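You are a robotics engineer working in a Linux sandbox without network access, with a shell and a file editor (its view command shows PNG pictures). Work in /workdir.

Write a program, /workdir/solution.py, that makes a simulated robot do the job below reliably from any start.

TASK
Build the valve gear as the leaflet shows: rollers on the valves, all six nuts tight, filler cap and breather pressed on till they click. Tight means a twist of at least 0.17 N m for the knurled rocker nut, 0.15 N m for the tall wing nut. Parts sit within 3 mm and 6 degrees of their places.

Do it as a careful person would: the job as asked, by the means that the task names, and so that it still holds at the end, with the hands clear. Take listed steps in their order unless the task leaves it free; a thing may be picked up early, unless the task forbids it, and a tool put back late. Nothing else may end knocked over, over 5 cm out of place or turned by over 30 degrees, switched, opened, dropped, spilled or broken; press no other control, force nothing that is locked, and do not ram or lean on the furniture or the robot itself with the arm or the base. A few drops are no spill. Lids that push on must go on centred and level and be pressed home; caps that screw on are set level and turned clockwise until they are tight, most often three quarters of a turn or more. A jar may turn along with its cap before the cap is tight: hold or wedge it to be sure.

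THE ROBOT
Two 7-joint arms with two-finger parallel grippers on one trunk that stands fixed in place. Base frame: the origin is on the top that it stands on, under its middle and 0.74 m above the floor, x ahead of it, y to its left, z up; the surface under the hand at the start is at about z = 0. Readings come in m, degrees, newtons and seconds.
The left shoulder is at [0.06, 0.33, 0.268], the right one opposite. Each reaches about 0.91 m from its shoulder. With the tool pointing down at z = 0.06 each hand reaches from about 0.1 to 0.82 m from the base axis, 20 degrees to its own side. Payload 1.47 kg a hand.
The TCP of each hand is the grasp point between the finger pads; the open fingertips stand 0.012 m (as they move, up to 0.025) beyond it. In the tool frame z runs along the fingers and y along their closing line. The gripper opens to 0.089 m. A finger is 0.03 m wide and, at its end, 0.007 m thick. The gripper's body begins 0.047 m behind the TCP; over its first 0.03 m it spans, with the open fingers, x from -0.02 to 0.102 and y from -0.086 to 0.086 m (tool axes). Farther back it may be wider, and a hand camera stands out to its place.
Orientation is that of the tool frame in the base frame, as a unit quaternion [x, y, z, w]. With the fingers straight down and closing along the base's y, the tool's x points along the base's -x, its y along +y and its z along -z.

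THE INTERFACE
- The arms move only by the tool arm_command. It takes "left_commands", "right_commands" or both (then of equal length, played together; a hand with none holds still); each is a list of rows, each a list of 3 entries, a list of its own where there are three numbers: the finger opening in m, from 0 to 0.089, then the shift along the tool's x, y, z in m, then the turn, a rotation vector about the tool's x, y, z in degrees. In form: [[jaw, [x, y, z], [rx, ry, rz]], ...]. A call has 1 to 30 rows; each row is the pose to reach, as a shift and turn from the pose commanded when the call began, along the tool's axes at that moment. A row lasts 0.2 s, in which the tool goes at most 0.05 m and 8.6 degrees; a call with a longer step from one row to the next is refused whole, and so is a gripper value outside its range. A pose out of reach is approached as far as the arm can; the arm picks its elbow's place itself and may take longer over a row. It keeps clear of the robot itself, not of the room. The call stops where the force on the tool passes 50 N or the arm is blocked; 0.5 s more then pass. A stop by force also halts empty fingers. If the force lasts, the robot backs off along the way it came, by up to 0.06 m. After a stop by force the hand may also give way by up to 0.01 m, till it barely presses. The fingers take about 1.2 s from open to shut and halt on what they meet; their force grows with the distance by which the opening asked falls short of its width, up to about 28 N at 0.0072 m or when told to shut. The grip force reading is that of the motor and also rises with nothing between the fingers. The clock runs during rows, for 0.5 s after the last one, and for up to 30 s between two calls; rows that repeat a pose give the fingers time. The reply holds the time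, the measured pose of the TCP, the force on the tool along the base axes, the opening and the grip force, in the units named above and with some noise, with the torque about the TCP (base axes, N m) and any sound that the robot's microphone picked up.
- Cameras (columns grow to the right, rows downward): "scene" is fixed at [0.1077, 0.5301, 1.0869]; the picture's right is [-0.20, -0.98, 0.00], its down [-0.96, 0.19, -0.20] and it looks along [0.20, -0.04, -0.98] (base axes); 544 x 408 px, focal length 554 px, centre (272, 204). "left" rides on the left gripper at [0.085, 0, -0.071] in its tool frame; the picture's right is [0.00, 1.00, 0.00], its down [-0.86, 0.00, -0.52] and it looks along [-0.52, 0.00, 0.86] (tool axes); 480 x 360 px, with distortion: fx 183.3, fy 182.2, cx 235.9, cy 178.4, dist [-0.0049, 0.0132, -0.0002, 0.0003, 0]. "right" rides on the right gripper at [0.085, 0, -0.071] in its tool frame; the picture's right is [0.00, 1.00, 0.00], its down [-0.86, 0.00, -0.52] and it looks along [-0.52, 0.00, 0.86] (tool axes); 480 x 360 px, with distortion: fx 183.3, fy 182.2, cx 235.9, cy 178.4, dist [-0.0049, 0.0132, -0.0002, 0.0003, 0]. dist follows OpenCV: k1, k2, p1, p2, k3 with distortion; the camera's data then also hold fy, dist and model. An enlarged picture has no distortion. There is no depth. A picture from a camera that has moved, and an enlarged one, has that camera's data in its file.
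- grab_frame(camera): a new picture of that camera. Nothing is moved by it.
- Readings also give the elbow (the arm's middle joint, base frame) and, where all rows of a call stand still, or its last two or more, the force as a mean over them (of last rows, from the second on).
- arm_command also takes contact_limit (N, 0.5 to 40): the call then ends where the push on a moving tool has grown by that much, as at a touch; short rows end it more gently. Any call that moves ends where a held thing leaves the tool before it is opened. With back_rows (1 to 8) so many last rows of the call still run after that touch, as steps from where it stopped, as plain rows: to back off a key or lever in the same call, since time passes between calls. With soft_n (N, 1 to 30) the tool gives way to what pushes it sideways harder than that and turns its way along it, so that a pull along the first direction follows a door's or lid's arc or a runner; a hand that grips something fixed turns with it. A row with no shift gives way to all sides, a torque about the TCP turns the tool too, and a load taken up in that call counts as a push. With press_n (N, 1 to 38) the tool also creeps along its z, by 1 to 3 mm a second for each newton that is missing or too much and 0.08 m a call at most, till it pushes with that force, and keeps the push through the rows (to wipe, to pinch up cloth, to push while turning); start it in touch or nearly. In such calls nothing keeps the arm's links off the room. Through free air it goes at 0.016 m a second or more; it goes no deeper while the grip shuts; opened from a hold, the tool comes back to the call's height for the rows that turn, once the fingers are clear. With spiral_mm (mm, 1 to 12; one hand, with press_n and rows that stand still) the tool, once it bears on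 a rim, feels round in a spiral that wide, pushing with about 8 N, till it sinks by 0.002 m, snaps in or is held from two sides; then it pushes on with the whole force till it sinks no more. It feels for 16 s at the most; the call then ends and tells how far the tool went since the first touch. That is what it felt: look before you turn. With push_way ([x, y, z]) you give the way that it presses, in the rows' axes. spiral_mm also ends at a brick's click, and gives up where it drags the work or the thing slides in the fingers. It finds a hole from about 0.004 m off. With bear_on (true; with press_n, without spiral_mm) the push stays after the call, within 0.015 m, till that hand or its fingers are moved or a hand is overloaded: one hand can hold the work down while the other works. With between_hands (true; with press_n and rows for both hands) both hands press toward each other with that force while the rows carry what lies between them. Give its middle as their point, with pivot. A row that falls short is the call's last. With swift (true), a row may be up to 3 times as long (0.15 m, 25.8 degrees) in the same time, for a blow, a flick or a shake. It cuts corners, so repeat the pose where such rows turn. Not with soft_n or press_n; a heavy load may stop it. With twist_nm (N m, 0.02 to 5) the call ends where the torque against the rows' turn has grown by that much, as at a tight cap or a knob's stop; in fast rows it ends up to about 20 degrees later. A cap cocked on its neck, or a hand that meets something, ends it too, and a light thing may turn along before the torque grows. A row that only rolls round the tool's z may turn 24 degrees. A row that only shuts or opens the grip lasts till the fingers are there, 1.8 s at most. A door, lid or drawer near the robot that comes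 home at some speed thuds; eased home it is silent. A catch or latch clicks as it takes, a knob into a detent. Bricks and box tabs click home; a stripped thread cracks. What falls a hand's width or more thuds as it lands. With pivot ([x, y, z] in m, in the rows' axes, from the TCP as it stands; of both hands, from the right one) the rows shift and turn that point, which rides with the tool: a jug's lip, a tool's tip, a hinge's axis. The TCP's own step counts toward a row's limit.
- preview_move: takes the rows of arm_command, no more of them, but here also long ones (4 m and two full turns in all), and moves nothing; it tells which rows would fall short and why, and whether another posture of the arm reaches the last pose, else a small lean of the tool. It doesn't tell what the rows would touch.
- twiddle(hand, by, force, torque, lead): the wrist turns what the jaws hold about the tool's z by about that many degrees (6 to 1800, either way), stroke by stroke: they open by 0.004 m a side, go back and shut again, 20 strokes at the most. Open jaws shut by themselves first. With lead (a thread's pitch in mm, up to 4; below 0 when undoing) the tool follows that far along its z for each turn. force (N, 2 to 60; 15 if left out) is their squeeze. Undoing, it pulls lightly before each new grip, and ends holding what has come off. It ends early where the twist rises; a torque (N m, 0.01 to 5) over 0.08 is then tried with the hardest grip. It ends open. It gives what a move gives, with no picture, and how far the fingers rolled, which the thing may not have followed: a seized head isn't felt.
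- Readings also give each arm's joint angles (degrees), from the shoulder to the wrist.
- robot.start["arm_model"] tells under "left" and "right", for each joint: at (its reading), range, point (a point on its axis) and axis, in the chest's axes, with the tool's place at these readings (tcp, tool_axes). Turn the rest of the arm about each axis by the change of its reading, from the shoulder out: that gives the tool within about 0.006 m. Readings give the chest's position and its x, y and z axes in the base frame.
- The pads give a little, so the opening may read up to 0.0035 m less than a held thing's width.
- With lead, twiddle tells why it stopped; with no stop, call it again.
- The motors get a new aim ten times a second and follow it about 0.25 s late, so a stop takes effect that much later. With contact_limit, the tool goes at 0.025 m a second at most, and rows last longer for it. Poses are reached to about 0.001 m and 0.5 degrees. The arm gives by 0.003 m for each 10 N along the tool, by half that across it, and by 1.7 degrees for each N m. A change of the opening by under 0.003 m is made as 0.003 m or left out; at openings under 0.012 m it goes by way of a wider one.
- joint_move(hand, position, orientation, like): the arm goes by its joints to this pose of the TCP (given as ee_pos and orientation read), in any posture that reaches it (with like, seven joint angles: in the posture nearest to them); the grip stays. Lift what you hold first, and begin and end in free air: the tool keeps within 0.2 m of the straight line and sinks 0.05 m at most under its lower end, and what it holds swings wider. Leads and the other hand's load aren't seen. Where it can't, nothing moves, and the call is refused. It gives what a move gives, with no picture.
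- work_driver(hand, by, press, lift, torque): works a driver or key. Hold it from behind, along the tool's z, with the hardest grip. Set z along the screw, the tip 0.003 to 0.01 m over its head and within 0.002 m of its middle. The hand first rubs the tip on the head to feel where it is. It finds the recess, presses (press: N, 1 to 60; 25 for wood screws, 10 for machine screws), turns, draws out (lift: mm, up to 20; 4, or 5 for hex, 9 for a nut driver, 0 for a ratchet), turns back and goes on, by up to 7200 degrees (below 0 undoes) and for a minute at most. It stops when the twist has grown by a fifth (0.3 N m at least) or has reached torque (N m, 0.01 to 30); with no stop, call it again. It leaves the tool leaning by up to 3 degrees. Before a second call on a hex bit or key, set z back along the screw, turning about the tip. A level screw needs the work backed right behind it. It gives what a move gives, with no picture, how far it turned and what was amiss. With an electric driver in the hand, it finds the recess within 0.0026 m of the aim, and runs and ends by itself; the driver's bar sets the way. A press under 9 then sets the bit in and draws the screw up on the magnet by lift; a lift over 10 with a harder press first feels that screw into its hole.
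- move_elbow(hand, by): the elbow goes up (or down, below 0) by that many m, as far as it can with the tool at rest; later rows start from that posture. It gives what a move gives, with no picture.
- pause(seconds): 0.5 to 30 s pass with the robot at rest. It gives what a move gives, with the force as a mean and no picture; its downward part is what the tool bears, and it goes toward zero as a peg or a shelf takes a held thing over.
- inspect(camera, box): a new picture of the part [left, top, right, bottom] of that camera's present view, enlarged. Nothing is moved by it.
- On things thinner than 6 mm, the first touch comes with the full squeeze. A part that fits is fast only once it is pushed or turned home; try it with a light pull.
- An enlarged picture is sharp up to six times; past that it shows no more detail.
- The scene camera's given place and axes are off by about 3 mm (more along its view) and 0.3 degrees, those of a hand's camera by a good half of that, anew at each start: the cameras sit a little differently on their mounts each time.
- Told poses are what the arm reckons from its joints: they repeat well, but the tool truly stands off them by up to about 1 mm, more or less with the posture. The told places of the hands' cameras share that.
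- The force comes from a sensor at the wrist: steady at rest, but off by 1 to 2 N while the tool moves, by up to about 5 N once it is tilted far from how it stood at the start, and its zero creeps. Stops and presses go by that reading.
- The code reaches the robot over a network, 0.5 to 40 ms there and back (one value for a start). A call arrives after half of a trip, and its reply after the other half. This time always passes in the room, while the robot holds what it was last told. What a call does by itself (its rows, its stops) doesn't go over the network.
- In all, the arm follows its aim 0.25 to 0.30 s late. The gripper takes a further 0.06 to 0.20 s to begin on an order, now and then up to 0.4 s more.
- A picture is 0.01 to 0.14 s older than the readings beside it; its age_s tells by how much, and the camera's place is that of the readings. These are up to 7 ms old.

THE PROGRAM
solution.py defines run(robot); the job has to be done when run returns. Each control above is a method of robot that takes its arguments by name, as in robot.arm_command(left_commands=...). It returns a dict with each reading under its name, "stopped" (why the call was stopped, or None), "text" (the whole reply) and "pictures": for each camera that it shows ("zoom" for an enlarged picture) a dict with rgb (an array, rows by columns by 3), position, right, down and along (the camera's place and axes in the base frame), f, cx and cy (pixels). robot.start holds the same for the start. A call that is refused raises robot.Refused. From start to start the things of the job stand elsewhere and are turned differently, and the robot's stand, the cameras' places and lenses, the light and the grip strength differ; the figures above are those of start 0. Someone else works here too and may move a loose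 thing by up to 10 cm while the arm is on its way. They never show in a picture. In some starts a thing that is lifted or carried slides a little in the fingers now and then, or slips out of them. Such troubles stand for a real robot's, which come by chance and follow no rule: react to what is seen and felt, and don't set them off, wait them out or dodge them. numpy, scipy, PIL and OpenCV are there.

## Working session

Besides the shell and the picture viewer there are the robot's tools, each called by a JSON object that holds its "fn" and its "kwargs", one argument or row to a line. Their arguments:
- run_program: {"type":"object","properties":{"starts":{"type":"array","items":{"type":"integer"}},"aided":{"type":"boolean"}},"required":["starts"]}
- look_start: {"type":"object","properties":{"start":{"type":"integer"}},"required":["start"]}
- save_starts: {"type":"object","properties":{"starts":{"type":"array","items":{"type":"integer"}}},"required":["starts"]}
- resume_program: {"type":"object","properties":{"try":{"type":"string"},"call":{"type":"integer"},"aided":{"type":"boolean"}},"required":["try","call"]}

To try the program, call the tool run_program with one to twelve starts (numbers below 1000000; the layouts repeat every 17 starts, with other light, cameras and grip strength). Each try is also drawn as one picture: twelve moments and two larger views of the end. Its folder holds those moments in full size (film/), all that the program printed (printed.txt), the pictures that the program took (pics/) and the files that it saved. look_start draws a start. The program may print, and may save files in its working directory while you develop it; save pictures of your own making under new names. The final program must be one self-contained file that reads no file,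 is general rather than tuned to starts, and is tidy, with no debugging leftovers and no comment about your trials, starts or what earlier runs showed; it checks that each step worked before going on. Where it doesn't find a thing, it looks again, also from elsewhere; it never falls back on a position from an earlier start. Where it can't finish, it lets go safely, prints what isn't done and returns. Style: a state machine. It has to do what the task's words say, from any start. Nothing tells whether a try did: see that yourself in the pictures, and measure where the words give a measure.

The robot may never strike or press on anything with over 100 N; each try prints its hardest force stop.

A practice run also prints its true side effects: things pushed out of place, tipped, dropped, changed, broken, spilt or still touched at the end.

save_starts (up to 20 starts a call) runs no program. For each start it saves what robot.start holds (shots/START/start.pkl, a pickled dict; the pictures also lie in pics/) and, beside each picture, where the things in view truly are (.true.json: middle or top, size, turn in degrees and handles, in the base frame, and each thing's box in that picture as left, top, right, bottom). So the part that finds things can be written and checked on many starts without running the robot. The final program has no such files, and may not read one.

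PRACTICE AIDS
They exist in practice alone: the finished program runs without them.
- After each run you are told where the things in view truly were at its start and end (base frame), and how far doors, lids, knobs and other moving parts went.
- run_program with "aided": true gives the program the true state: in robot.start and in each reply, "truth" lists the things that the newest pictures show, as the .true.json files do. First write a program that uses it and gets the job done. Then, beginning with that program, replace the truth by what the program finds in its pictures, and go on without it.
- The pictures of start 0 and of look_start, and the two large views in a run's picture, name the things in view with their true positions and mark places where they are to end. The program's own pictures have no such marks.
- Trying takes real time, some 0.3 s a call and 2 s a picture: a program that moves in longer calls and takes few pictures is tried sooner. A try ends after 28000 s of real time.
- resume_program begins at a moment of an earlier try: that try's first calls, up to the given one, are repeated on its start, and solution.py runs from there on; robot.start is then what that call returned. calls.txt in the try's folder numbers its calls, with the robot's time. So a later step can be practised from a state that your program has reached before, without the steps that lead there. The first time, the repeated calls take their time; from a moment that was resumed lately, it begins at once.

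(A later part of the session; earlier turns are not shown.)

{"fn": "run_program", "kwargs": {
  "starts": [141,142,143,144,145,146,147,148],
  "aided": true
}}

```text
start 141: the program ran to its end; ended at 1238 s after 682 calls; force stops 0; side effects: none; picture: runs/040_start141/film.png
truly, at the start (base frame, m): pushrod middle [0.326, 0.03, 0.039], turned -90.0 degrees; rocker arm middle [0.224, 0.223, 0.013], turned -19.0 degrees; pushrod middle [0.326, -0.01, 0.039], turned -90.0 degrees; rocker arm middle [0.328, 0.435, 0.018], turned -90.0 degrees; pushrod middle [0.326, -0.05, 0.039], turned -90.0 degrees; rocker arm middle [0.116, 0.237, 0.01], turned -57.0 degrees; pushrod middle [0.326, -0.09, 0.039], turned -90.0 degrees; rocker arm middle [0.089, 0.123, 0.01], turned -34.0 degrees; pushrod guide middle [0.461, 0.208, 0.005], turned -2.0 degrees; pushrod guide middle [0.375, 0.238, 0.005], turned 175.0 degrees; cork gasket middle [0.45, 0.377, 0.014], turned -90.0 degrees; clear rocker cover middle [0.439, 0.035, 0.043], turned -91.0 degrees; knurled rocker nut middle [0.276, 0.384, 0.012], turned 23.0 degrees; knurled rocker nut middle [0.366, 0.186, 0.008], turned 67.0 degrees; knurled rocker nut middle [0.181, 0.378, 0.008], turned 175.0 degrees; tall wing nut middle [0.254, 0.025, 0.062], turned -90.0 degrees
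truly, at the end (base frame, m): pushrod middle [0.325, 0.029, 0.039], turned -100.0 degrees; rocker arm middle [0.224, 0.223, 0.013], turned -19.0 degrees; pushrod middle [0.326, -0.01, 0.039], turned -90.0 degrees; rocker arm middle [0.328, 0.435, 0.018], turned -90.0 degrees; pushrod middle [0.326, -0.05, 0.039], turned -90.0 degrees; rocker arm middle [0.116, 0.237, 0.01], turned -57.0 degrees; pushrod middle [0.326, -0.09, 0.039], turned -90.0 degrees; rocker arm middle [0.088, 0.123, 0.01], turned -35.0 degrees; pushrod guide middle [0.493, 0.199, 0.005], turned 8.0 degrees; pushrod guide middle [0.375, 0.238, 0.005], turned 175.0 degrees; cork gasket middle [0.291, 0.192, 0.052], turned 90.0 degrees; clear rocker cover middle [0.29, 0.192, 0.097], turned -90.0 degrees; knurled rocker nut middle [0.276, 0.384, 0.012], turned 23.0 degrees; knurled rocker nut middle [0.366, 0.186, 0.008], turned 67.0 degrees; knurled rocker nut middle [0.148, 0.486, 0.008], turned -113.0 degrees; knurled rocker nut middle [0.181, 0.378, 0.008], turned 175.0 degrees
Setback in FIT: dropped on purpose
Setback in FIT: dropped on purpose
Setback in IDENTIFY: no wing nut is in sight
Setback in IDENTIFY: no wing nut is in sight
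Setback in PICK: the fingers were stopped 0.009 m short of the wing nut
Setback in FIT: dropped on purpose
Setback in FIT: dropped on purpose

start 142: the program ran to its end; ended at 1098 s after 663 calls; force stops 0; side effects: none; picture: runs/040_start142/film.png
truly, at the start (base frame, m): pushrod middle [0.326, 0.231, 0.039], turned -90.0 degrees; rocker arm middle [0.35, 0.696, 0.013], turned -179.0 degrees; pushrod middle [0.326, 0.191, 0.039], turned -90.0 degrees; rocker arm middle [0.155, 0.692, 0.01], turned -39.0 degrees; pushrod middle [0.326, 0.151, 0.039], turned -90.0 degrees; rocker arm middle [0.134, 0.527, 0.01], turned -136.0 degrees; pushrod middle [0.326, 0.111, 0.039], turned -90.0 degrees; rocker arm middle [0.265, 0.531, 0.012], turned 79.0 degrees; pushrod guide middle [0.187, 0.305, 0.005], turned 141.0 degrees; pushrod guide middle [0.49, 0.419, 0.005], turned 56.0 degrees; cork gasket middle [0.45, 0.578, 0.014], turned -90.0 degrees; clear rocker cover middle [0.426, 0.177, 0.043], turned -76.0 degrees; knurled rocker nut middle [0.333, 0.523, 0.008], turned -83.0 degrees; knurled rocker nut middle [0.141, 0.629, 0.008], turned -49.0 degrees; knurled rocker nut middle [0.267, 0.586, 0.012], turned -87.0 degrees; knurled rocker nut middle [0.365, 0.478, 0.008], turned 90.0 degrees
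truly, at the end (base frame, m): rocker arm middle [0.35, 0.696, 0.013], turned -179.0 degrees; pushrod middle [0.326, 0.191, 0.039], turned -90.0 degrees; rocker arm middle [0.155, 0.692, 0.01], turned -39.0 degrees; pushrod middle [0.326, 0.151, 0.039], turned -90.0 degrees; rocker arm middle [0.134, 0.527, 0.01], turned -136.0 degrees; pushrod middle [0.326, 0.111, 0.039], turned -90.0 degrees; rocker arm middle [0.265, 0.531, 0.012], turned 79.0 degrees; pushrod guide middle [0.187, 0.305, 0.005], turned 141.0 degrees; pushrod guide middle [0.49, 0.419, 0.005], turned 56.0 degrees; cork gasket middle [0.289, 0.393, 0.052], turned 90.0 degrees; clear rocker cover middle [0.29, 0.393, 0.097], turned -90.0 degrees; knurled rocker nut middle [0.333, 0.523, 0.008], turned -83.0 degrees; knurled rocker nut middle [0.141, 0.629, 0.008], turned -49.0 degrees; knurled rocker nut middle [0.267, 0.586, 0.012], turned -87.0 degrees; knurled rocker nut middle [0.364, 0.481, 0.008], turned 89.0 degrees; tall wing nut middle [0.29, 0.297, 0.098], turned 56.0 degrees
Setback in FIT: dropped on purpose
Setback in FIT: dropped on purpose
Setback in PICK: the fingers were stopped 0.013 m short of the wing nut
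Setback in FIT: dropped on purpose
Setback in FIT: dropped on purpose

start 143: the program ran to its end; ended at 746 s after 394 calls; force stops 0; side effects: none; picture: runs/040_start143/film.png
truly, at the start (base frame, m): pushrod middle [0.326, 0.23, 0.039], turned -90.0 degrees; rocker arm middle [0.364, 0.573, 0.014], turned 149.0 degrees; pushrod middle [0.326, 0.19, 0.039], turned -90.0 degrees; rocker arm middle [0.275, 0.596, 0.016], turned -89.0 degrees; pushrod middle [0.326, 0.15, 0.039], turned -90.0 degrees; rocker arm middle [0.454, 0.352, 0.01], turned -107.0 degrees; pushrod middle [0.326, 0.11, 0.039], turned -90.0 degrees; rocker arm middle [0.461, 0.424, 0.01], turned -41.0 degrees; pushrod guide middle [0.384, 0.422, 0.005], turned -10.0 degrees; pushrod guide middle [0.143, 0.459, 0.005], turned 151.0 degrees; cork gasket middle [0.45, 0.577, 0.014], turned -90.0 degrees; clear rocker cover middle [0.409, 0.203, 0.043], turned -95.0 degrees; knurled rocker nut middle [0.153, 0.643, 0.008], turned -180.0 degrees; knurled rocker nut middle [0.242, 0.663, 0.012], turned 14.0 degrees; knurled rocker nut middle [0.178, 0.525, 0.008], turned 34.0 degrees; knurled rocker nut middle [0.161, 0.366, 0.008], turned -149.0 degrees
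truly, at the end (base frame, m): pushrod middle [0.327, 0.231, 0.039], turned -89.0 degrees; rocker arm middle [0.364, 0.573, 0.014], turned 149.0 degrees; pushrod middle [0.326, 0.19, 0.039], turned -97.0 degrees; rocker arm middle [0.286, 0.624, 0.014], turned -109.0 degrees; pushrod middle [0.326, 0.15, 0.039], turned -90.0 degrees; rocker arm middle [0.453, 0.353, 0.01], turned -103.0 degrees; pushrod middle [0.326, 0.11, 0.039], turned -90.0 degrees; rocker arm middle [0.461, 0.424, 0.01], turned -41.0 degrees; pushrod guide middle [0.384, 0.422, 0.005], turned -10.0 degrees; pushrod guide middle [0.143, 0.459, 0.005], turned 151.0 degrees; cork gasket middle [0.289, 0.392, 0.052], turned -90.0 degrees; clear rocker cover middle [0.469, 0.264, 0.045], turned -87.0 degrees; knurled rocker nut middle [0.153, 0.643, 0.008], turned -180.0 degrees; knurled rocker nut middle [0.242, 0.663, 0.012], turned 14.0 degrees; knurled rocker nut middle [0.178, 0.525, 0.008], turned 34.0 degrees; knurled rocker nut middle [0.161, 0.366, 0.008], turned -149.0 degrees
Setback in FIT: dropped on purpose
Setback in IDENTIFY: no cover is in sight
Setback in IDENTIFY: no cover is in sight
Setback in IDENTIFY: no cover is in sight
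Setback in IDENTIFY: no cover is in sight
Not done: cover (1), wing nut (2), breather (1), filler cap (1)

start 144: the program ran to its end; ended at 962 s after 637 calls; force stops 0; side effects: none; picture: runs/040_start144/film.png
truly, at the start (base frame, m): pushrod middle [0.326, 0.13, 0.039], turned -90.0 degrees; rocker arm middle [0.37, 0.624, 0.01], turned 89.0 degrees; pushrod middle [0.326, 0.09, 0.039], turned -90.0 degrees; rocker arm middle [0.183, 0.346, 0.01], turned -42.0 degrees; pushrod middle [0.326, 0.05, 0.039], turned -90.0 degrees; rocker arm middle [0.328, 0.495, 0.018], turned -90.0 degrees; pushrod middle [0.326, 0.01, 0.039], turned -90.0 degrees; rocker arm middle [0.306, 0.425, 0.014], turned -161.0 degrees; pushrod guide middle [0.366, 0.345, 0.005], turned -103.0 degrees; pushrod guide middle [0.154, 0.262, 0.005], turned -167.0 degrees; cork gasket middle [0.45, 0.477, 0.014], turned -90.0 degrees; clear rocker cover middle [0.451, 0.097, 0.043], turned -88.0 degrees; knurled rocker nut middle [0.164, 0.625, 0.008], turned -113.0 degrees; knurled rocker nut middle [0.13, 0.505, 0.008], turned -136.0 degrees; knurled rocker nut middle [0.364, 0.555, 0.012], turned -117.0 degrees; knurled rocker nut middle [0.07, 0.418, 0.008], turned 21.0 degrees
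truly, at the end (base frame, m): pushrod middle [0.326, 0.129, 0.039], turned -87.0 degrees; rocker arm middle [0.37, 0.624, 0.01], turned 89.0 degrees; pushrod middle [0.326, 0.09, 0.039], turned -90.0 degrees; rocker arm middle [0.183, 0.346, 0.01], turned -42.0 degrees; pushrod middle [0.326, 0.05, 0.039], turned -90.0 degrees; rocker arm middle [0.328, 0.495, 0.018], turned -90.0 degrees; pushrod middle [0.326, 0.01, 0.039], turned -90.0 degrees; rocker arm middle [0.306, 0.425, 0.014], turned -161.0 degrees; pushrod guide middle [0.366, 0.345, 0.005], turned -103.0 degrees; pushrod guide middle [0.154, 0.262, 0.005], turned -167.0 degrees; cork gasket middle [0.291, 0.293, 0.052], turned 90.0 degrees; clear rocker cover middle [0.291, 0.292, 0.097], turned -90.0 degrees; knurled rocker nut middle [0.164, 0.625, 0.008], turned -113.0 degrees; knurled rocker nut middle [0.13, 0.505, 0.008], turned -136.0 degrees; knurled rocker nut middle [0.364, 0.555, 0.012], turned -117.0 degrees; knurled rocker nut middle [0.07, 0.418, 0.008], turned 21.0 degrees
Setback in FIT: dropped on purpose
Setback in PICK: the wing nut did not come up
Setback in RECOVER: the fingers are caught
Setback in FIT: dropped on purpose

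start 145: the program ran to its end; ended at 1691 s after 929 calls; force stops 0; side effects: none; picture: runs/040_start145/film.png
truly, at the start (base frame, m): pushrod middle [0.276, 0.38, 0.039], turned -90.0 degrees; rocker arm middle [0.054, 0.762, 0.01], turned -14.0 degrees; pushrod middle [0.276, 0.34, 0.039], turned -90.0 degrees; rocker arm middle [0.23, 0.805, 0.015], turned 101.0 degrees; pushrod middle [0.276, 0.3, 0.039], turned -90.0 degrees; pushrod middle [0.276, 0.26, 0.039], turned -90.0 degrees; rocker arm middle [0.161, 0.558, 0.01], turned -79.0 degrees; pushrod guide middle [0.325, 0.618, 0.005], turned 107.0 degrees; pushrod guide middle [0.402, 0.518, 0.005], turned 26.0 degrees; cork gasket middle [0.4, 0.727, 0.014], turned -90.0 degrees; clear rocker cover middle [0.383, 0.328, 0.043], turned -81.0 degrees; knurled rocker nut middle [0.041, 0.59, 0.008], turned -139.0 degrees; knurled rocker nut middle [0.093, 0.567, 0.008], turned 57.0 degrees; knurled rocker nut middle [0.269, 0.668, 0.01], turned 170.0 degrees; knurled rocker nut middle [0.149, 0.865, 0.008], turned 79.0 degrees; tall wing nut middle [0.204, 0.375, 0.062], turned -90.0 degrees
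truly, at the end (base frame, m): pushrod middle [0.276, 0.38, 0.039], turned -90.0 degrees; rocker arm middle [0.054, 0.762, 0.01], turned -14.0 degrees; pushrod middle [0.276, 0.34, 0.039], turned -90.0 degrees; rocker arm middle [0.23, 0.805, 0.015], turned 101.0 degrees; pushrod middle [0.276, 0.3, 0.039], turned -90.0 degrees; rocker arm middle [0.307, 0.517, 0.01], turned -19.0 degrees; pushrod middle [0.276, 0.26, 0.039], turned -90.0 degrees; rocker arm middle [0.161, 0.558, 0.01], turned -79.0 degrees; pushrod guide middle [0.325, 0.618, 0.005], turned 107.0 degrees; pushrod guide middle [0.402, 0.518, 0.005], turned 26.0 degrees; cork gasket middle [0.241, 0.542, 0.052], turned 90.0 degrees; clear rocker cover middle [0.24, 0.542, 0.097], turned -90.0 degrees; knurled rocker nut middle [0.041, 0.59, 0.008], turned -139.0 degrees; knurled rocker nut middle [0.093, 0.567, 0.008], turned 57.0 degrees; knurled rocker nut middle [0.269, 0.668, 0.01], turned 170.0 degrees; knurled rocker nut middle [0.149, 0.865, 0.008], turned 79.0 degrees
Setback in FIT: dropped on purpose
Setback in PICK: the cover is no longer where it was
Setback in FIT: dropped on purpose
Setback in IDENTIFY: no wing nut is in sight
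Setback in IDENTIFY: no wing nut is in sight
Setback in IDENTIFY: no wing nut is in sight
Setback in IDENTIFY: no wing nut is in sight
Setback in FIT: dropped on purpose

start 146: the program ran to its end; ended at 1661 s after 1015 calls; force stops 0; side effects: none; picture: runs/040_start146/film.png
truly, at the start (base frame, m): pushrod middle [0.326, 0.331, 0.039], turned -90.0 degrees; rocker arm middle [0.369, 0.833, 0.01], turned 96.0 degrees; pushrod middle [0.326, 0.291, 0.039], turned -90.0 degrees; rocker arm middle [0.116, 0.781, 0.01], turned 77.0 degrees; pushrod middle [0.326, 0.251, 0.039], turned -90.0 degrees; rocker arm middle [0.284, 0.742, 0.016], turned -74.0 degrees; pushrod middle [0.326, 0.211, 0.039], turned -90.0 degrees; rocker arm middle [0.202, 0.581, 0.01], turned -23.0 degrees; pushrod guide middle [0.118, 0.574, 0.005], turned 54.0 degrees; pushrod guide middle [0.137, 0.465, 0.005], turned -77.0 degrees; cork gasket middle [0.45, 0.678, 0.014], turned -90.0 degrees; clear rocker cover middle [0.427, 0.385, 0.043], turned -81.0 degrees; knurled rocker nut middle [0.217, 0.682, 0.008], turned -91.0 degrees; knurled rocker nut middle [0.253, 0.826, 0.008], turned 104.0 degrees; knurled rocker nut middle [0.085, 0.668, 0.008], turned 124.0 degrees; knurled rocker nut middle [0.288, 0.629, 0.008], turned 83.0 degrees
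truly, at the end (base frame, m): pushrod middle [0.326, 0.331, 0.039], turned -90.0 degrees; rocker arm middle [0.369, 0.833, 0.01], turned 96.0 degrees; pushrod middle [0.326, 0.291, 0.039], turned -90.0 degrees; rocker arm middle [0.116, 0.781, 0.01], turned 77.0 degrees; pushrod middle [0.326, 0.251, 0.039], turned -90.0 degrees; rocker arm middle [0.284, 0.742, 0.016], turned -74.0 degrees; pushrod middle [0.326, 0.211, 0.039], turned -90.0 degrees; rocker arm middle [0.202, 0.581, 0.01], turned -23.0 degrees; pushrod guide middle [0.118, 0.574, 0.005], turned 54.0 degrees; pushrod guide middle [0.137, 0.465, 0.005], turned -77.0 degrees; cork gasket middle [0.29, 0.493, 0.052], turned 90.0 degrees; clear rocker cover middle [0.29, 0.493, 0.097], turned -90.0 degrees; knurled rocker nut middle [0.217, 0.682, 0.008], turned -91.0 degrees; knurled rocker nut middle [0.253, 0.826, 0.008], turned 104.0 degrees; knurled rocker nut middle [0.085, 0.668, 0.008], turned 124.0 degrees; knurled rocker nut middle [0.288, 0.629, 0.008], turned 83.0 degrees
Setback in FIT: the gasket has slipped
Setback in PICK: the cover did not come up
Setback in FIT: dropped on purpose
Setback in FIT: dropped on purpose
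Setback in FIT: dropped on purpose
Setback in PICK: the breather does not show in the fingers
Setback in FIT: dropped on purpose
Setback in PLAN: no grasp reaches the filler cap
Not done: filler cap (1)

start 147: the program ran to its end; ended at 1396 s after 917 calls; force stops 0; side effects: none; picture: runs/040_start147/film.png
truly, at the start (base frame, m): pushrod middle [0.276, 0.18, 0.039], turned -90.0 degrees; rocker arm middle [0.389, 0.664, 0.01], turned 106.0 degrees; pushrod middle [0.276, 0.14, 0.039], turned -90.0 degrees; rocker arm middle [0.162, 0.42, 0.01], turned 78.0 degrees; pushrod middle [0.276, 0.1, 0.039], turned -90.0 degrees; rocker arm middle [0.105, 0.525, 0.01], turned 71.0 degrees; pushrod middle [0.276, 0.06, 0.039], turned -90.0 degrees; rocker arm middle [0.3, 0.472, 0.01], turned 72.0 degrees; pushrod guide middle [0.398, 0.36, 0.005], turned 134.0 degrees; pushrod guide middle [0.316, 0.292, 0.005], turned -118.0 degrees; cork gasket middle [0.4, 0.527, 0.014], turned -90.0 degrees; clear rocker cover middle [0.4, 0.167, 0.043], turned -90.0 degrees; knurled rocker nut middle [0.501, 0.586, 0.008], turned 155.0 degrees; knurled rocker nut middle [0.323, 0.525, 0.009], turned 123.0 degrees; knurled rocker nut middle [0.134, 0.646, 0.008], turned -132.0 degrees; knurled rocker nut middle [0.082, 0.459, 0.008], turned -81.0 degrees
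truly, at the end (base frame, m): pushrod middle [0.276, 0.18, 0.039], turned -90.0 degrees; rocker arm middle [0.389, 0.664, 0.01], turned 106.0 degrees; pushrod middle [0.276, 0.14, 0.039], turned -90.0 degrees; rocker arm middle [0.162, 0.42, 0.01], turned 78.0 degrees; pushrod middle [0.276, 0.1, 0.039], turned -90.0 degrees; rocker arm middle [0.105, 0.525, 0.01], turned 71.0 degrees; pushrod middle [0.276, 0.06, 0.039], turned -90.0 degrees; rocker arm middle [0.3, 0.472, 0.01], turned 72.0 degrees; pushrod guide middle [0.398, 0.36, 0.005], turned 134.0 degrees; pushrod guide middle [0.315, 0.266, 0.005], turned -118.0 degrees; cork gasket middle [0.24, 0.342, 0.052], turned 90.0 degrees; clear rocker cover middle [0.24, 0.342, 0.097], turned -90.0 degrees; knurled rocker nut middle [0.501, 0.586, 0.008], turned 155.0 degrees; knurled rocker nut middle [0.323, 0.525, 0.009], turned 123.0 degrees; knurled rocker nut middle [0.134, 0.646, 0.008], turned -132.0 degrees; knurled rocker nut middle [0.082, 0.459, 0.008], turned -81.0 degrees
Setback in FIT: dropped on purpose
Setback in PICK: the fingers were stopped 0.010 m short of the wing nut
Setback in PICK: the fingers were stopped 0.009 m short of the wing nut
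Setback in FIT: dropped on purpose
Setback in FIT: dropped on purpose

start 148: the program ran to its end; ended at 1408 s after 772 calls; force stops 0; side effects: none; picture: runs/040_start148/film.png
truly, at the start (base frame, m): pushrod middle [0.326, -0.069, 0.039], turned -90.0 degrees; rocker arm middle [0.137, 0.404, 0.01], turned 125.0 degrees; pushrod middle [0.326, -0.109, 0.039], turned -90.0 degrees; rocker arm middle [0.102, 0.215, 0.01], turned 28.0 degrees; pushrod middle [0.326, -0.149, 0.039], turned -90.0 degrees; rocker arm middle [0.395, 0.076, 0.01], turned 84.0 degrees; pushrod middle [0.326, -0.189, 0.039], turned -90.0 degrees; rocker arm middle [0.167, 0.03, 0.01], turned -170.0 degrees; pushrod guide middle [0.41, 0.132, 0.005], turned -139.0 degrees; pushrod guide middle [0.35, 0.219, 0.005], turned 178.0 degrees; cork gasket middle [0.45, 0.278, 0.014], turned -90.0 degrees; clear rocker cover middle [0.432, -0.112, 0.043], turned -103.0 degrees; knurled rocker nut middle [0.233, 0.25, 0.012], turned -146.0 degrees; knurled rocker nut middle [0.392, 0.436, 0.008], turned -180.0 degrees; knurled rocker nut middle [0.276, 0.321, 0.012], turned -43.0 degrees; knurled rocker nut middle [0.157, 0.132, 0.008], turned -108.0 degrees
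truly, at the end (base frame, m): pushrod middle [0.326, -0.069, 0.039], turned -90.0 degrees; rocker arm middle [0.137, 0.404, 0.01], turned 125.0 degrees; pushrod middle [0.326, -0.109, 0.039], turned -90.0 degrees; rocker arm middle [0.102, 0.215, 0.01], turned 31.0 degrees; pushrod middle [0.326, -0.149, 0.039], turned -90.0 degrees; rocker arm middle [0.395, 0.076, 0.01], turned 84.0 degrees; pushrod middle [0.326, -0.189, 0.039], turned -90.0 degrees; rocker arm middle [0.166, 0.03, 0.01], turned -170.0 degrees; pushrod guide middle [0.41, 0.132, 0.005], turned -139.0 degrees; pushrod guide middle [0.35, 0.219, 0.005], turned 178.0 degrees; cork gasket middle [0.29, 0.093, 0.052], turned 90.0 degrees; clear rocker cover middle [0.29, 0.093, 0.097], turned -90.0 degrees; knurled rocker nut middle [0.233, 0.25, 0.012], turned -146.0 degrees; knurled rocker nut middle [0.392, 0.436, 0.008], turned -180.0 degrees; knurled rocker nut middle [0.276, 0.321, 0.012], turned -43.0 degrees; knurled rocker nut middle [0.157, 0.132, 0.008], turned -108.0 degrees
Setback in FIT: dropped on purpose
Setback in PICK: the wing nut is no longer where it was
Setback in IDENTIFY: no wing nut is in sight
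Setback in IDENTIFY: no wing nut is in sight
Setback in FIT: dropped on purpose
```

```bash
cd /workdir; for s in 141 142 144 145 147 148; do echo "=== $s"; grep "DROP\|laid\|backed out\|TROUBLE\|plan \|impossible\|caught\|dragged" runs/040_start$s/log.txt | sed -n '/DROP/,$p' | cut -c1-150; done
```

```text
=== 141
DROP way wing nut (275.4,86.0,119.0) yaw -0.4 tilt 7.6
TROUBLE FIT dropped on purpose
  impossible wing nut (282.3,82.0,-20.6) yaw 0.0 tilt 0.5 1.322862149780365
  plan seat (254.2,25.8,113.2) yaw -180.0 tilt 0.2v G (0.0,-0.0,90.8) yaw 180.0 tilt 0.0v w 0.0077 open 0.02 0.0 0.3
  plan drag (362.5,66.1,36.8) yaw -95.0 tilt 5.0v [ 0.078 -0.    -0.   ] grasp 4.6 -0.3
  dragged [77.6 -0.6 -3.2] [ 0.2 -0.4  0.5] None
  plan move (393.4,66.3,29.8) yaw 3.9 tilt 34.0v G (0.0,22.9,45.9) yaw -90.0 tilt 56.2v w 0.009800000000000001 open 0.022 3.3 7.0
  laid (439.9,61.2,1.5) yaw 179.9 tilt 0.1 [ 0.  -0.3  1.4]
  backed out (439.6,7.7,67.7) yaw 88.5 tilt 56.1v [ 0.2 -0.2 -0.1] 0.0219 None
  plan seat (439.4,58.1,91.1) yaw -0.1 tilt 0.0v G (0.0,0.0,90.8) yaw 180.0 tilt 0.0v w 0.0077 open 0.02 0.0 0.3
DROP way wing nut (347.9,212.7,146.7) yaw -179.5 tilt 5.6
TROUBLE FIT dropped on purpose
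  impossible knurled nut (344.8,352.8,-2.9) yaw 89.6 tilt 81.9v 1.7460563314093773
TROUBLE IDENTIFY no wing nut is in sight
  impossible wing nut (274.4,269.9,5.3) yaw -179.9 tilt 0.4 1.0071075630339523
TROUBLE IDENTIFY no wing nut is in sight
  plan move (421.7,223.7,25.9) yaw -6.3 tilt 0.8v G (0.0,18.5,48.0) yaw -122.0 tilt 90.0v w 0.009800000000000001 open 0.027 3.2 11.7
TROUBLE PICK the fingers were stopped 0.009 m short of the wing nut
  plan seat (203.4,108.0,41.1) yaw -153.1 tilt 0.1v G (-0.0,-0.0,40.7) yaw -150.0 tilt 0.0v w 0.027 open 0.039 0.0 0.5
DROP way breather (229.4,116.6,154.1) yaw -3.5 tilt 1.4
TROUBLE FIT dropped on purpose
  plan move (-19.6,181.5,36.7) yaw 91.0 tilt 26.2v G (-22.4,6.0,29.5) yaw -15.0 tilt 67.5v w 0.027 open 0.048 2.4 9.2
  laid (421.9,125.7,4.9) yaw -89.4 tilt 12.0 [ 0.6 -1.5  2.7]
  backed out (433.2,169.6,58.5) yaw -103.6 tilt 55.6v [ 0.4 -1.3  1.6] 0.0388 None
  plan seat (422.3,125.6,39.8) yaw -140.6 tilt 0.1v G (0.0,-0.0,39.8) yaw -150.0 tilt 0.0v w 0.027 open 0.039 0.0 0.2
  plan seat (274.5,-32.5,50.0) yaw -174.4 tilt 0.2v G (0.0,0.0,27.6) yaw 165.0 tilt 0.0v w 0.0374 open 0.049 0.0 0.1
DROP way filler cap (276.6,8.6,68.8) yaw 20.5 tilt 0.9
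TROUBLE FIT dropped on purpose
  plan seat (274.3,-19.1,49.4) yaw -172.5 tilt 0.2v G (0.0,0.0,27.6) yaw -135.0 tilt 0.0v w 0.0374 open 0.049 0.0 0.3
=== 142
DROP way cover (375.4,237.7,130.4) yaw 14.0 tilt 6.9
TROUBLE FIT dropped on purpose
  plan seat (416.3,243.0,93.3) yaw 72.5 tilt 0.3v G (0.0,-0.0,92.8) yaw 75.0 tilt 0.0v w 0.027600000000000003 open 0.04 0.0 0.2
  plan seat (254.5,115.2,112.5) yaw 0.1 tilt 0.1v G (0.0,0.0,90.8) yaw 0.0 tilt 0.0v w 0.0077 open 0.02 0.0 0.4
DROP way wing nut (276.5,170.8,86.0) yaw -0.2 tilt 7.3
TROUBLE FIT dropped on purpose
  plan seat (254.6,225.3,112.9) yaw -180.0 tilt 0.2v G (0.0,-0.0,90.8) yaw 180.0 tilt 0.0v w 0.0077 open 0.02 0.0 0.8
  plan move (248.3,127.8,52.1) yaw 178.6 tilt 36.6v G (0.0,24.6,49.4) yaw -90.0 tilt 56.2v w 0.009800000000000001 open 0.018000000000000002 4.3 9.2
TROUBLE PICK the fingers were stopped 0.013 m short of the wing nut
  plan move (284.9,128.3,48.0) yaw 179.4 tilt 0.8v G (0.0,19.2,14.0) yaw -84.9 tilt 90.0v w 0.014 open 0.026000000000000002 1.1 9.3
  laid (440.8,292.2,6.3) yaw 0.4 tilt 89.8 [ 0.7  0.4 -0.5]
  backed out (440.7,278.5,61.7) yaw -89.8 tilt 0.1v [ 0.1 -0.3  0.1] 0.026 None
  plan move (441.8,241.1,29.8) yaw -89.9 tilt 34.3v G (0.0,23.1,49.8) yaw -90.0 tilt 56.2v w 0.009800000000000001 open 0.022 3.1 6.9
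  laid (441.2,263.2,2.3) yaw 0.1 tilt 0.3 [-0.5 -1.3  0.4]
  backed out (440.7,316.8,71.2) yaw -89.6 tilt 56.5v [-0.3 -1.3 -0.1] 0.0216 None
  plan seat (441.1,264.8,90.9) yaw 0.4 tilt 0.2v G (0.0,0.0,90.8) yaw 180.0 tilt 0.0v w 0.0077 open 0.02 0.0 0.4
DROP way wing nut (422.4,299.9,67.1) yaw -178.6 tilt 2.8
TROUBLE FIT dropped on purpose
  plan seat (422.2,300.7,90.8) yaw 1.1 tilt 0.3v G (0.0,-0.0,90.8) yaw 180.0 tilt 0.0v w 0.0077 open 0.02 0.0 0.3
  plan seat (403.2,373.1,39.8) yaw -9.4 tilt 0.1v G (0.0,0.0,39.8) yaw -15.0 tilt 0.0v w 0.027 open 0.039 0.0 0.3
DROP way breather (378.3,365.9,84.4) yaw 5.9 tilt 2.8
TROUBLE FIT dropped on purpose
  plan move (381.2,455.5,38.5) yaw -75.3 tilt 44.3v G (-19.0,11.0,10.9) yaw -5.5 tilt 90.0 w 0.027 open 0.035 2.7 10.8
  laid (412.3,367.3,15.2) yaw 30.6 tilt 89.8v [0.1 0.6 0. ]
  backed out (417.3,358.4,73.3) yaw -59.7 tilt 0.2v [ 0.7  0.6 -0.4] 0.0393 None
  plan move (429.4,341.9,29.8) yaw -59.5 tilt 32.7v G (-15.0,0.0,32.4) yaw 0.0 tilt 56.2v w 0.027 open 0.039 1.1 5.0
  laid (441.3,333.2,1.0) yaw -90.0 tilt 0.1 [-0.6 -1.1 -0.1]
  backed out (441.7,378.2,53.6) yaw -89.9 tilt 56.3v [-0.1 -0.5 -0.4] 0.0385 None
  plan seat (441.5,333.1,39.8) yaw -89.4 tilt 0.1v G (0.0,0.0,39.8) yaw -90.0 tilt 0.0v w 0.027 open 0.039 0.0 0.2
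  plan seat (260.9,171.7,49.6) yaw -97.5 tilt 0.2v G (-0.0,0.0,27.6) yaw -90.0 tilt 0.0v w 0.0374 open 0.049 0.0 0.5
=== 144
DROP way wing nut (279.4,95.2,91.5) yaw -1.2 tilt 6.0
TROUBLE FIT dropped on purpose
  plan seat (254.3,125.9,113.1) yaw 2.3 tilt 0.3v G (-0.0,0.0,90.8) yaw -0.0 tilt 0.0v w 0.0077 open 0.02 0.0 0.4
  plan drag (246.0,161.0,40.7) yaw -174.0 tilt 17.2v [-0.116 -0.031 -0.   ] grasp None 1.7
  dragged [-115.6  -30.6   -3.7] [ 0.2 -0.1 -0.2] None
  plan move (225.2,155.2,20.6) yaw 107.3 tilt 5.7v G (-1.3,12.8,38.5) yaw -11.3 tilt 90.0v w 0.077 open 0.081 2.6 11.5
TROUBLE PICK the wing nut did not come up
  caught (223.5,155.5,48.0) yaw 107.6 tilt 5.1v [ 0.  -0.4 -0.7]
  caught (223.5,156.0,48.7) yaw 107.1 tilt 4.9v [-0.1 -0.9 -0.8]
  caught (223.8,155.8,49.7) yaw 107.1 tilt 5.0v [-0.1 -1.7 -0.8]
  caught (223.7,156.3,50.1) yaw 106.9 tilt 4.7v [ 0.8 -1.  -3.2]
TROUBLE RECOVER the fingers are caught
  plan move (198.3,151.3,28.7) yaw -164.2 tilt 7.4v G (5.5,20.4,14.2) yaw -85.5 tilt 90.0 w 0.014 open 0.026000000000000002 1.9 10.8
  laid (436.8,126.5,19.1) yaw 173.9 tilt 79.3v [0.5 0.6 1.3]
  backed out (427.5,123.1,77.5) yaw -89.4 tilt 17.5v [-0.2  0.3  0.1] 0.0256 None
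  plan move (439.0,170.9,29.8) yaw 85.8 tilt 34.4v G (0.0,23.2,49.8) yaw -90.0 tilt 56.3v w 0.009800000000000001 open 0.022 3.1 7.0
  laid (439.7,162.7,1.9) yaw 179.9 tilt 0.4 [-0.8  0.5  0.8]
  backed out (439.7,109.9,72.6) yaw 90.5 tilt 55.9v [-0.1  0.6  0.2] 0.0216 None
  plan seat (440.4,160.9,90.9) yaw -0.8 tilt 0.0v G (0.0,0.0,90.8) yaw 180.0 tilt 0.0v w 0.0077 open 0.02 0.0 0.3
DROP way wing nut (396.1,245.8,61.0) yaw 179.1 tilt 7.7
TROUBLE FIT dropped on purpose
  impossible knurled nut (341.4,209.7,17.7) yaw -179.5 tilt 77.1 1.0098308727653638
  plan move (407.4,234.5,27.2) yaw -45.6 tilt 3.5v G (5.2,19.5,2.1) yaw -128.6 tilt 90.0 w 0.014 open 0.026000000000000002 2.2 10.8
  laid (451.8,226.3,10.3) yaw -162.0 tilt 89.5v [-0.1  0.3 -0.5]
  backed out (449.1,227.4,66.9) yaw -71.5 tilt 3.1v [ 0.  -0.2  0.2] 0.0265 None
  plan move (435.3,274.8,29.9) yaw 109.9 tilt 34.7v G (0.0,22.9,49.8) yaw -90.0 tilt 56.2v w 0.009800000000000001 open 0.022 3.0 6.9
  laid (439.6,263.2,1.6) yaw -179.8 tilt 0.4 [ 0.1 -0.1  0.5]
  backed out (439.2,209.0,71.8) yaw 90.5 tilt 56.9v [0.6 0.3 0. ] 0.0216 None
  plan seat (248.1,425.3,41.2) yaw 116.2 tilt 0.1v G (-0.0,0.0,41.2) yaw 105.0 tilt 0.0v w 0.027 open 0.039 0.1 3.0
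  plan seat (254.5,66.0,48.9) yaw -158.1 tilt 0.1v G (-0.0,0.0,27.6) yaw -150.0 tilt 0.0v w 0.0374 open 0.049 0.0 0.1
=== 145
DROP way cover (352.9,368.4,111.4) yaw 9.7 tilt 1.8
TROUBLE FIT dropped on purpose
  plan seat (384.9,376.2,93.1) yaw 61.8 tilt 0.2v G (0.0,0.0,92.8) yaw 45.0 tilt 0.0v w 0.027600000000000003 open 0.04 0.0 0.2
TROUBLE PICK the cover is no longer where it was
  plan seat (399.1,323.6,93.2) yaw -13.3 tilt 0.2v G (-0.0,0.0,92.8) yaw -30.0 tilt 0.0v w 0.027600000000000003 open 0.04 0.0 0.2
  plan seat (204.2,265.4,112.3) yaw 0.0 tilt 0.2v G (0.0,-0.0,90.8) yaw -0.0 tilt 0.0v w 0.0077 open 0.02 0.0 2.7
DROP way wing nut (215.8,353.6,159.0) yaw -0.1 tilt 3.8
TROUBLE FIT dropped on purpose
  plan seat (204.2,375.2,113.1) yaw 0.3 tilt 0.0v G (0.0,0.0,90.8) yaw 0.0 tilt 0.0v w 0.0077 open 0.02 0.0 3.2
  impossible wing nut (225.8,611.9,21.0) yaw -0.7 tilt 6.4 1.3607818456181997
TROUBLE IDENTIFY no wing nut is in sight
  impossible wing nut (243.9,450.4,-9.9) yaw 0.8 tilt 11.1 1.3393786558694842
TROUBLE IDENTIFY no wing nut is in sight
  impossible wing nut (244.6,652.7,-16.2) yaw -179.8 tilt 9.2 1.3341697157743393
TROUBLE IDENTIFY no wing nut is in sight
  impossible wing nut (263.4,640.7,1.6) yaw 0.0 tilt 19.9 1.5717574842263695
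  impossible wing nut (222.0,468.9,-0.4) yaw -1.1 tilt 4.3 1.26235857538542
  impossible wing nut (223.4,653.8,-14.7) yaw -178.8 tilt 22.3 1.1957748293646
TROUBLE IDENTIFY no wing nut is in sight
  plan move (101.2,457.0,37.0) yaw 81.3 tilt 33.7v G (2.4,9.0,37.0) yaw 75.0 tilt 33.8v w 0.027 open 0.039 1.1 4.7
  laid (109.3,642.3,-0.4) yaw 0.0 tilt 0.3 [1.  0.  0.1]
  backed out (116.7,670.9,67.5) yaw 75.6 tilt 33.7v [ 0.8 -0.1  0.2] 0.0387 None
  plan seat (109.0,641.0,39.8) yaw 7.4 tilt 0.1v G (0.0,-0.0,39.8) yaw 0.0 tilt 0.0v w 0.027 open 0.039 0.0 0.2
DROP way breather (220.9,509.1,176.2) yaw 7.5 tilt 6.1
TROUBLE FIT dropped on purpose
  impossible breather (179.0,481.5,4.0) yaw 0.4 tilt 89.0 1.3176489445302721
  plan move (265.3,503.0,154.7) yaw 10.2 tilt 34.1v G (-24.5,-6.6,32.9) yaw 15.0 tilt 56.3v w 0.027 open 0.039 1.9 5.7
  laid (370.3,432.8,0.4) yaw -119.9 tilt 0.0 [ 0.9 -0.2  0.6]
  backed out (385.3,485.9,53.5) yaw -104.2 tilt 56.3v [ 1.  -0.4 -0.1] 0.0387 None
  plan seat (371.3,432.9,39.8) yaw -108.7 tilt 0.0v G (-0.0,-0.0,39.8) yaw -105.0 tilt 0.0v w 0.027 open 0.039 0.0 0.2
  plan seat (221.6,319.1,48.7) yaw -0.1 tilt 0.1v G (0.0,0.0,27.6) yaw -30.0 tilt 0.0v w 0.0374 open 0.049 0.0 2.0
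=== 147
DROP way wing nut (241.0,230.1,108.6) yaw -0.5 tilt 2.8
TROUBLE FIT dropped on purpose
  impossible wing nut (223.0,402.9,-16.3) yaw -179.7 tilt 13.9 1.2188637001778533
  impossible wing nut (231.7,240.2,2.9) yaw 167.8 tilt 7.8 1.2150103704260506
  plan seat (203.8,175.6,114.0) yaw -179.6 tilt 0.1v G (0.0,0.0,90.8) yaw 180.0 tilt 0.0v w 0.0077 open 0.02 0.0 1.5
  plan move (218.1,176.1,50.5) yaw 131.5 tilt 9.6v G (5.7,21.3,36.4) yaw 75.0 tilt 78.7 w 0.009800000000000001 open 0.022 1.9 11.1
TROUBLE PICK the fingers were stopped 0.010 m short of the wing nut
  plan move (220.0,176.3,50.2) yaw -48.5 tilt 11.5v G (-0.0,21.6,36.5) yaw -90.0 tilt 78.7 w 0.009800000000000001 open 0.022 1.8 10.4
TROUBLE PICK the fingers were stopped 0.009 m short of the wing nut
  plan move (216.0,177.2,44.1) yaw -138.3 tilt 11.4v G (5.1,14.2,38.5) yaw -22.5 tilt 90.0v w 0.077 open 0.088 1.7 12.2
  laid (378.1,231.2,7.9) yaw -12.1 tilt 89.9v [-0.1 -0.3  0.7]
  backed out (378.1,191.5,58.7) yaw -11.8 tilt 10.3v [-0.2 -0.4  0.1] 0.0888 None
  plan move (367.1,182.3,29.8) yaw -101.5 tilt 35.0v G (-0.0,23.4,49.7) yaw -90.0 tilt 56.2v w 0.009800000000000001 open 0.022 3.2 7.0
  laid (389.6,182.9,1.0) yaw 0.2 tilt 0.2 [-0.9  0.5  3.2]
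  backed out (389.4,237.2,70.9) yaw -90.3 tilt 56.8v [-0.9  0.4  2.8] 0.0216 None
  plan seat (389.3,184.9,92.1) yaw 1.6 tilt 0.2v G (0.0,0.0,90.8) yaw 0.0 tilt 0.0v w 0.0077 open 0.02 0.0 0.5
DROP way wing nut (311.4,334.7,168.3) yaw 2.3 tilt 6.4
TROUBLE FIT dropped on purpose
  plan move (359.3,263.6,26.0) yaw -58.1 tilt 1.0v G (0.0,18.1,14.0) yaw -69.6 tilt 90.0 w 0.014 open 0.026000000000000002 1.0 9.7
  laid (389.1,164.7,7.0) yaw -179.9 tilt 89.8 [-0.3 -0.4  1.1]
  backed out (389.4,177.3,61.6) yaw -90.4 tilt 0.8v [-0.3 -0.5  0.8] 0.026 None
  plan move (389.2,215.5,29.8) yaw 89.8 tilt 34.9v G (0.0,23.4,49.7) yaw -90.0 tilt 56.2v w 0.009800000000000001 open 0.022 3.2 7.1
  laid (390.5,193.0,1.5) yaw 179.8 tilt 0.2 [-0.2  0.  -0.3]
  backed out (390.1,139.3,71.1) yaw 90.1 tilt 56.6v [ 0.   0.  -1.2] 0.022 None
  plan seat (390.3,190.9,91.6) yaw 0.3 tilt 0.1v G (0.0,-0.0,90.8) yaw 180.0 tilt 0.0v w 0.0077 open 0.02 0.0 0.6
  plan move (326.7,332.0,36.8) yaw -83.3 tilt 36.3v G (-20.9,12.1,29.6) yaw -30.0 tilt 67.5v w 0.027 open 0.031 2.4 6.8
  laid (399.4,236.8,3.7) yaw -59.5 tilt 12.0 [-1.1  0.8  3.9]
  backed out (399.7,285.2,57.9) yaw -89.5 tilt 55.6v [-1.   0.4  3.2] 0.0387 None
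  plan seat (399.7,236.6,40.4) yaw -81.8 tilt 0.1v G (0.0,0.0,39.8) yaw -75.0 tilt 0.0v w 0.027 open 0.039 0.0 0.4
DROP way breather (247.3,288.8,159.6) yaw -6.8 tilt 2.8
TROUBLE FIT dropped on purpose
  plan move (343.9,160.2,31.9) yaw 165.7 tilt 21.6v G (-17.1,-0.0,29.5) yaw -0.0 tilt 67.5v w 0.027 open 0.039 0.8 5.7
  laid (400.5,156.8,3.6) yaw -89.9 tilt 12.2 [-1.3  1.1  4. ]
  backed out (400.5,196.9,55.3) yaw -90.3 tilt 55.4v [-1.4  0.6  3.2] 0.0384 None
  plan seat (400.3,156.9,40.0) yaw -83.4 tilt 0.1v G (-0.0,0.0,39.8) yaw -90.0 tilt 0.0v w 0.027 open 0.039 0.0 0.5
  plan seat (204.5,126.6,48.8) yaw -3.4 tilt 0.0v G (0.0,0.0,27.6) yaw -0.0 tilt 0.0v w 0.0374 open 0.049 0.0 0.9
=== 148
DROP way wing nut (263.8,-142.0,67.0) yaw -0.1 tilt 1.3
TROUBLE FIT dropped on purpose
  plan seat (253.2,-73.7,112.0) yaw 180.0 tilt 0.1v G (0.0,-0.0,90.8) yaw 180.0 tilt 0.0v w 0.0077 open 0.02 0.0 0.3
  plan drag (219.1,-184.1,59.6) yaw 7.8 tilt 0.1v [-0.075  0.02   0.   ] grasp 4.9 -0.1
  dragged [-75.7  19.8  -2.5] [-0.1 -0.4 -0.1] None
  impossible wing nut (229.3,-182.9,-32.9) yaw -41.0 tilt 10.7 1.198349260097511
  impossible wing nut (301.3,147.6,20.5) yaw 90.0 tilt 27.1 1.1945988279219082
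  plan seat (325.2,-31.1,94.5) yaw 177.3 tilt 10.2v G (0.0,0.0,90.8) yaw 180.0 tilt 0.0v w 0.0077 open 0.02 0.2 0.5
TROUBLE PICK the wing nut is no longer where it was
  impossible wing nut (314.5,1.2,2.5) yaw 178.2 tilt 14.4 1.2099631758003158
  impossible wing nut (235.4,-203.9,-42.4) yaw -45.4 tilt 9.1 1.009097342789632
  impossible wing nut (529.0,152.1,-14.8) yaw 78.4 tilt 13.3 1.5808333704506063
TROUBLE IDENTIFY no wing nut is in sight
  impossible wing nut (301.1,238.3,10.4) yaw -179.2 tilt 9.3 1.0084431932226383
TROUBLE IDENTIFY no wing nut is in sight
  plan seat (113.0,-43.1,39.8) yaw -52.1 tilt 0.0v G (0.0,-0.0,39.8) yaw -30.0 tilt 0.0v w 0.027 open 0.039 0.0 3.1
DROP way breather (237.6,18.0,161.3) yaw -22.1 tilt 2.0
TROUBLE FIT dropped on purpose
  plan move (99.3,158.8,31.3) yaw -76.0 tilt 34.0v G (6.7,11.5,1.7) yaw 60.0 tilt 33.7 w 0.027 open 0.039 1.7 10.6
  laid (440.7,-11.2,14.5) yaw 150.2 tilt 89.8 [-0.6 -1.3  2.4]
  backed out (425.7,-36.0,46.5) yaw 60.2 tilt 56.5v [-0.7 -1.3  0.3] 0.0384 None
  plan move (449.7,15.7,35.3) yaw 54.7 tilt 26.2v G (-21.0,5.6,29.5) yaw -15.0 tilt 67.5v w 0.027 open 0.039 1.1 5.4
  laid (418.3,-0.3,1.7) yaw 90.4 tilt 11.8 [-0.7 -1.1  3.2]
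  backed out (406.2,-44.3,53.7) yaw 76.1 tilt 55.7v [-0.5 -1.1  0.5] 0.0393 None
  plan seat (417.7,-1.3,39.8) yaw 67.9 tilt 0.1v G (0.0,0.0,39.8) yaw 75.0 tilt 0.0v w 0.027 open 0.039 0.0 0.2
  plan seat (281.6,-127.8,48.8) yaw 22.0 tilt 0.2v G (0.0,0.0,27.6) yaw -0.0 tilt 0.0v w 0.0374 open 0.049 0.0 0.2
```

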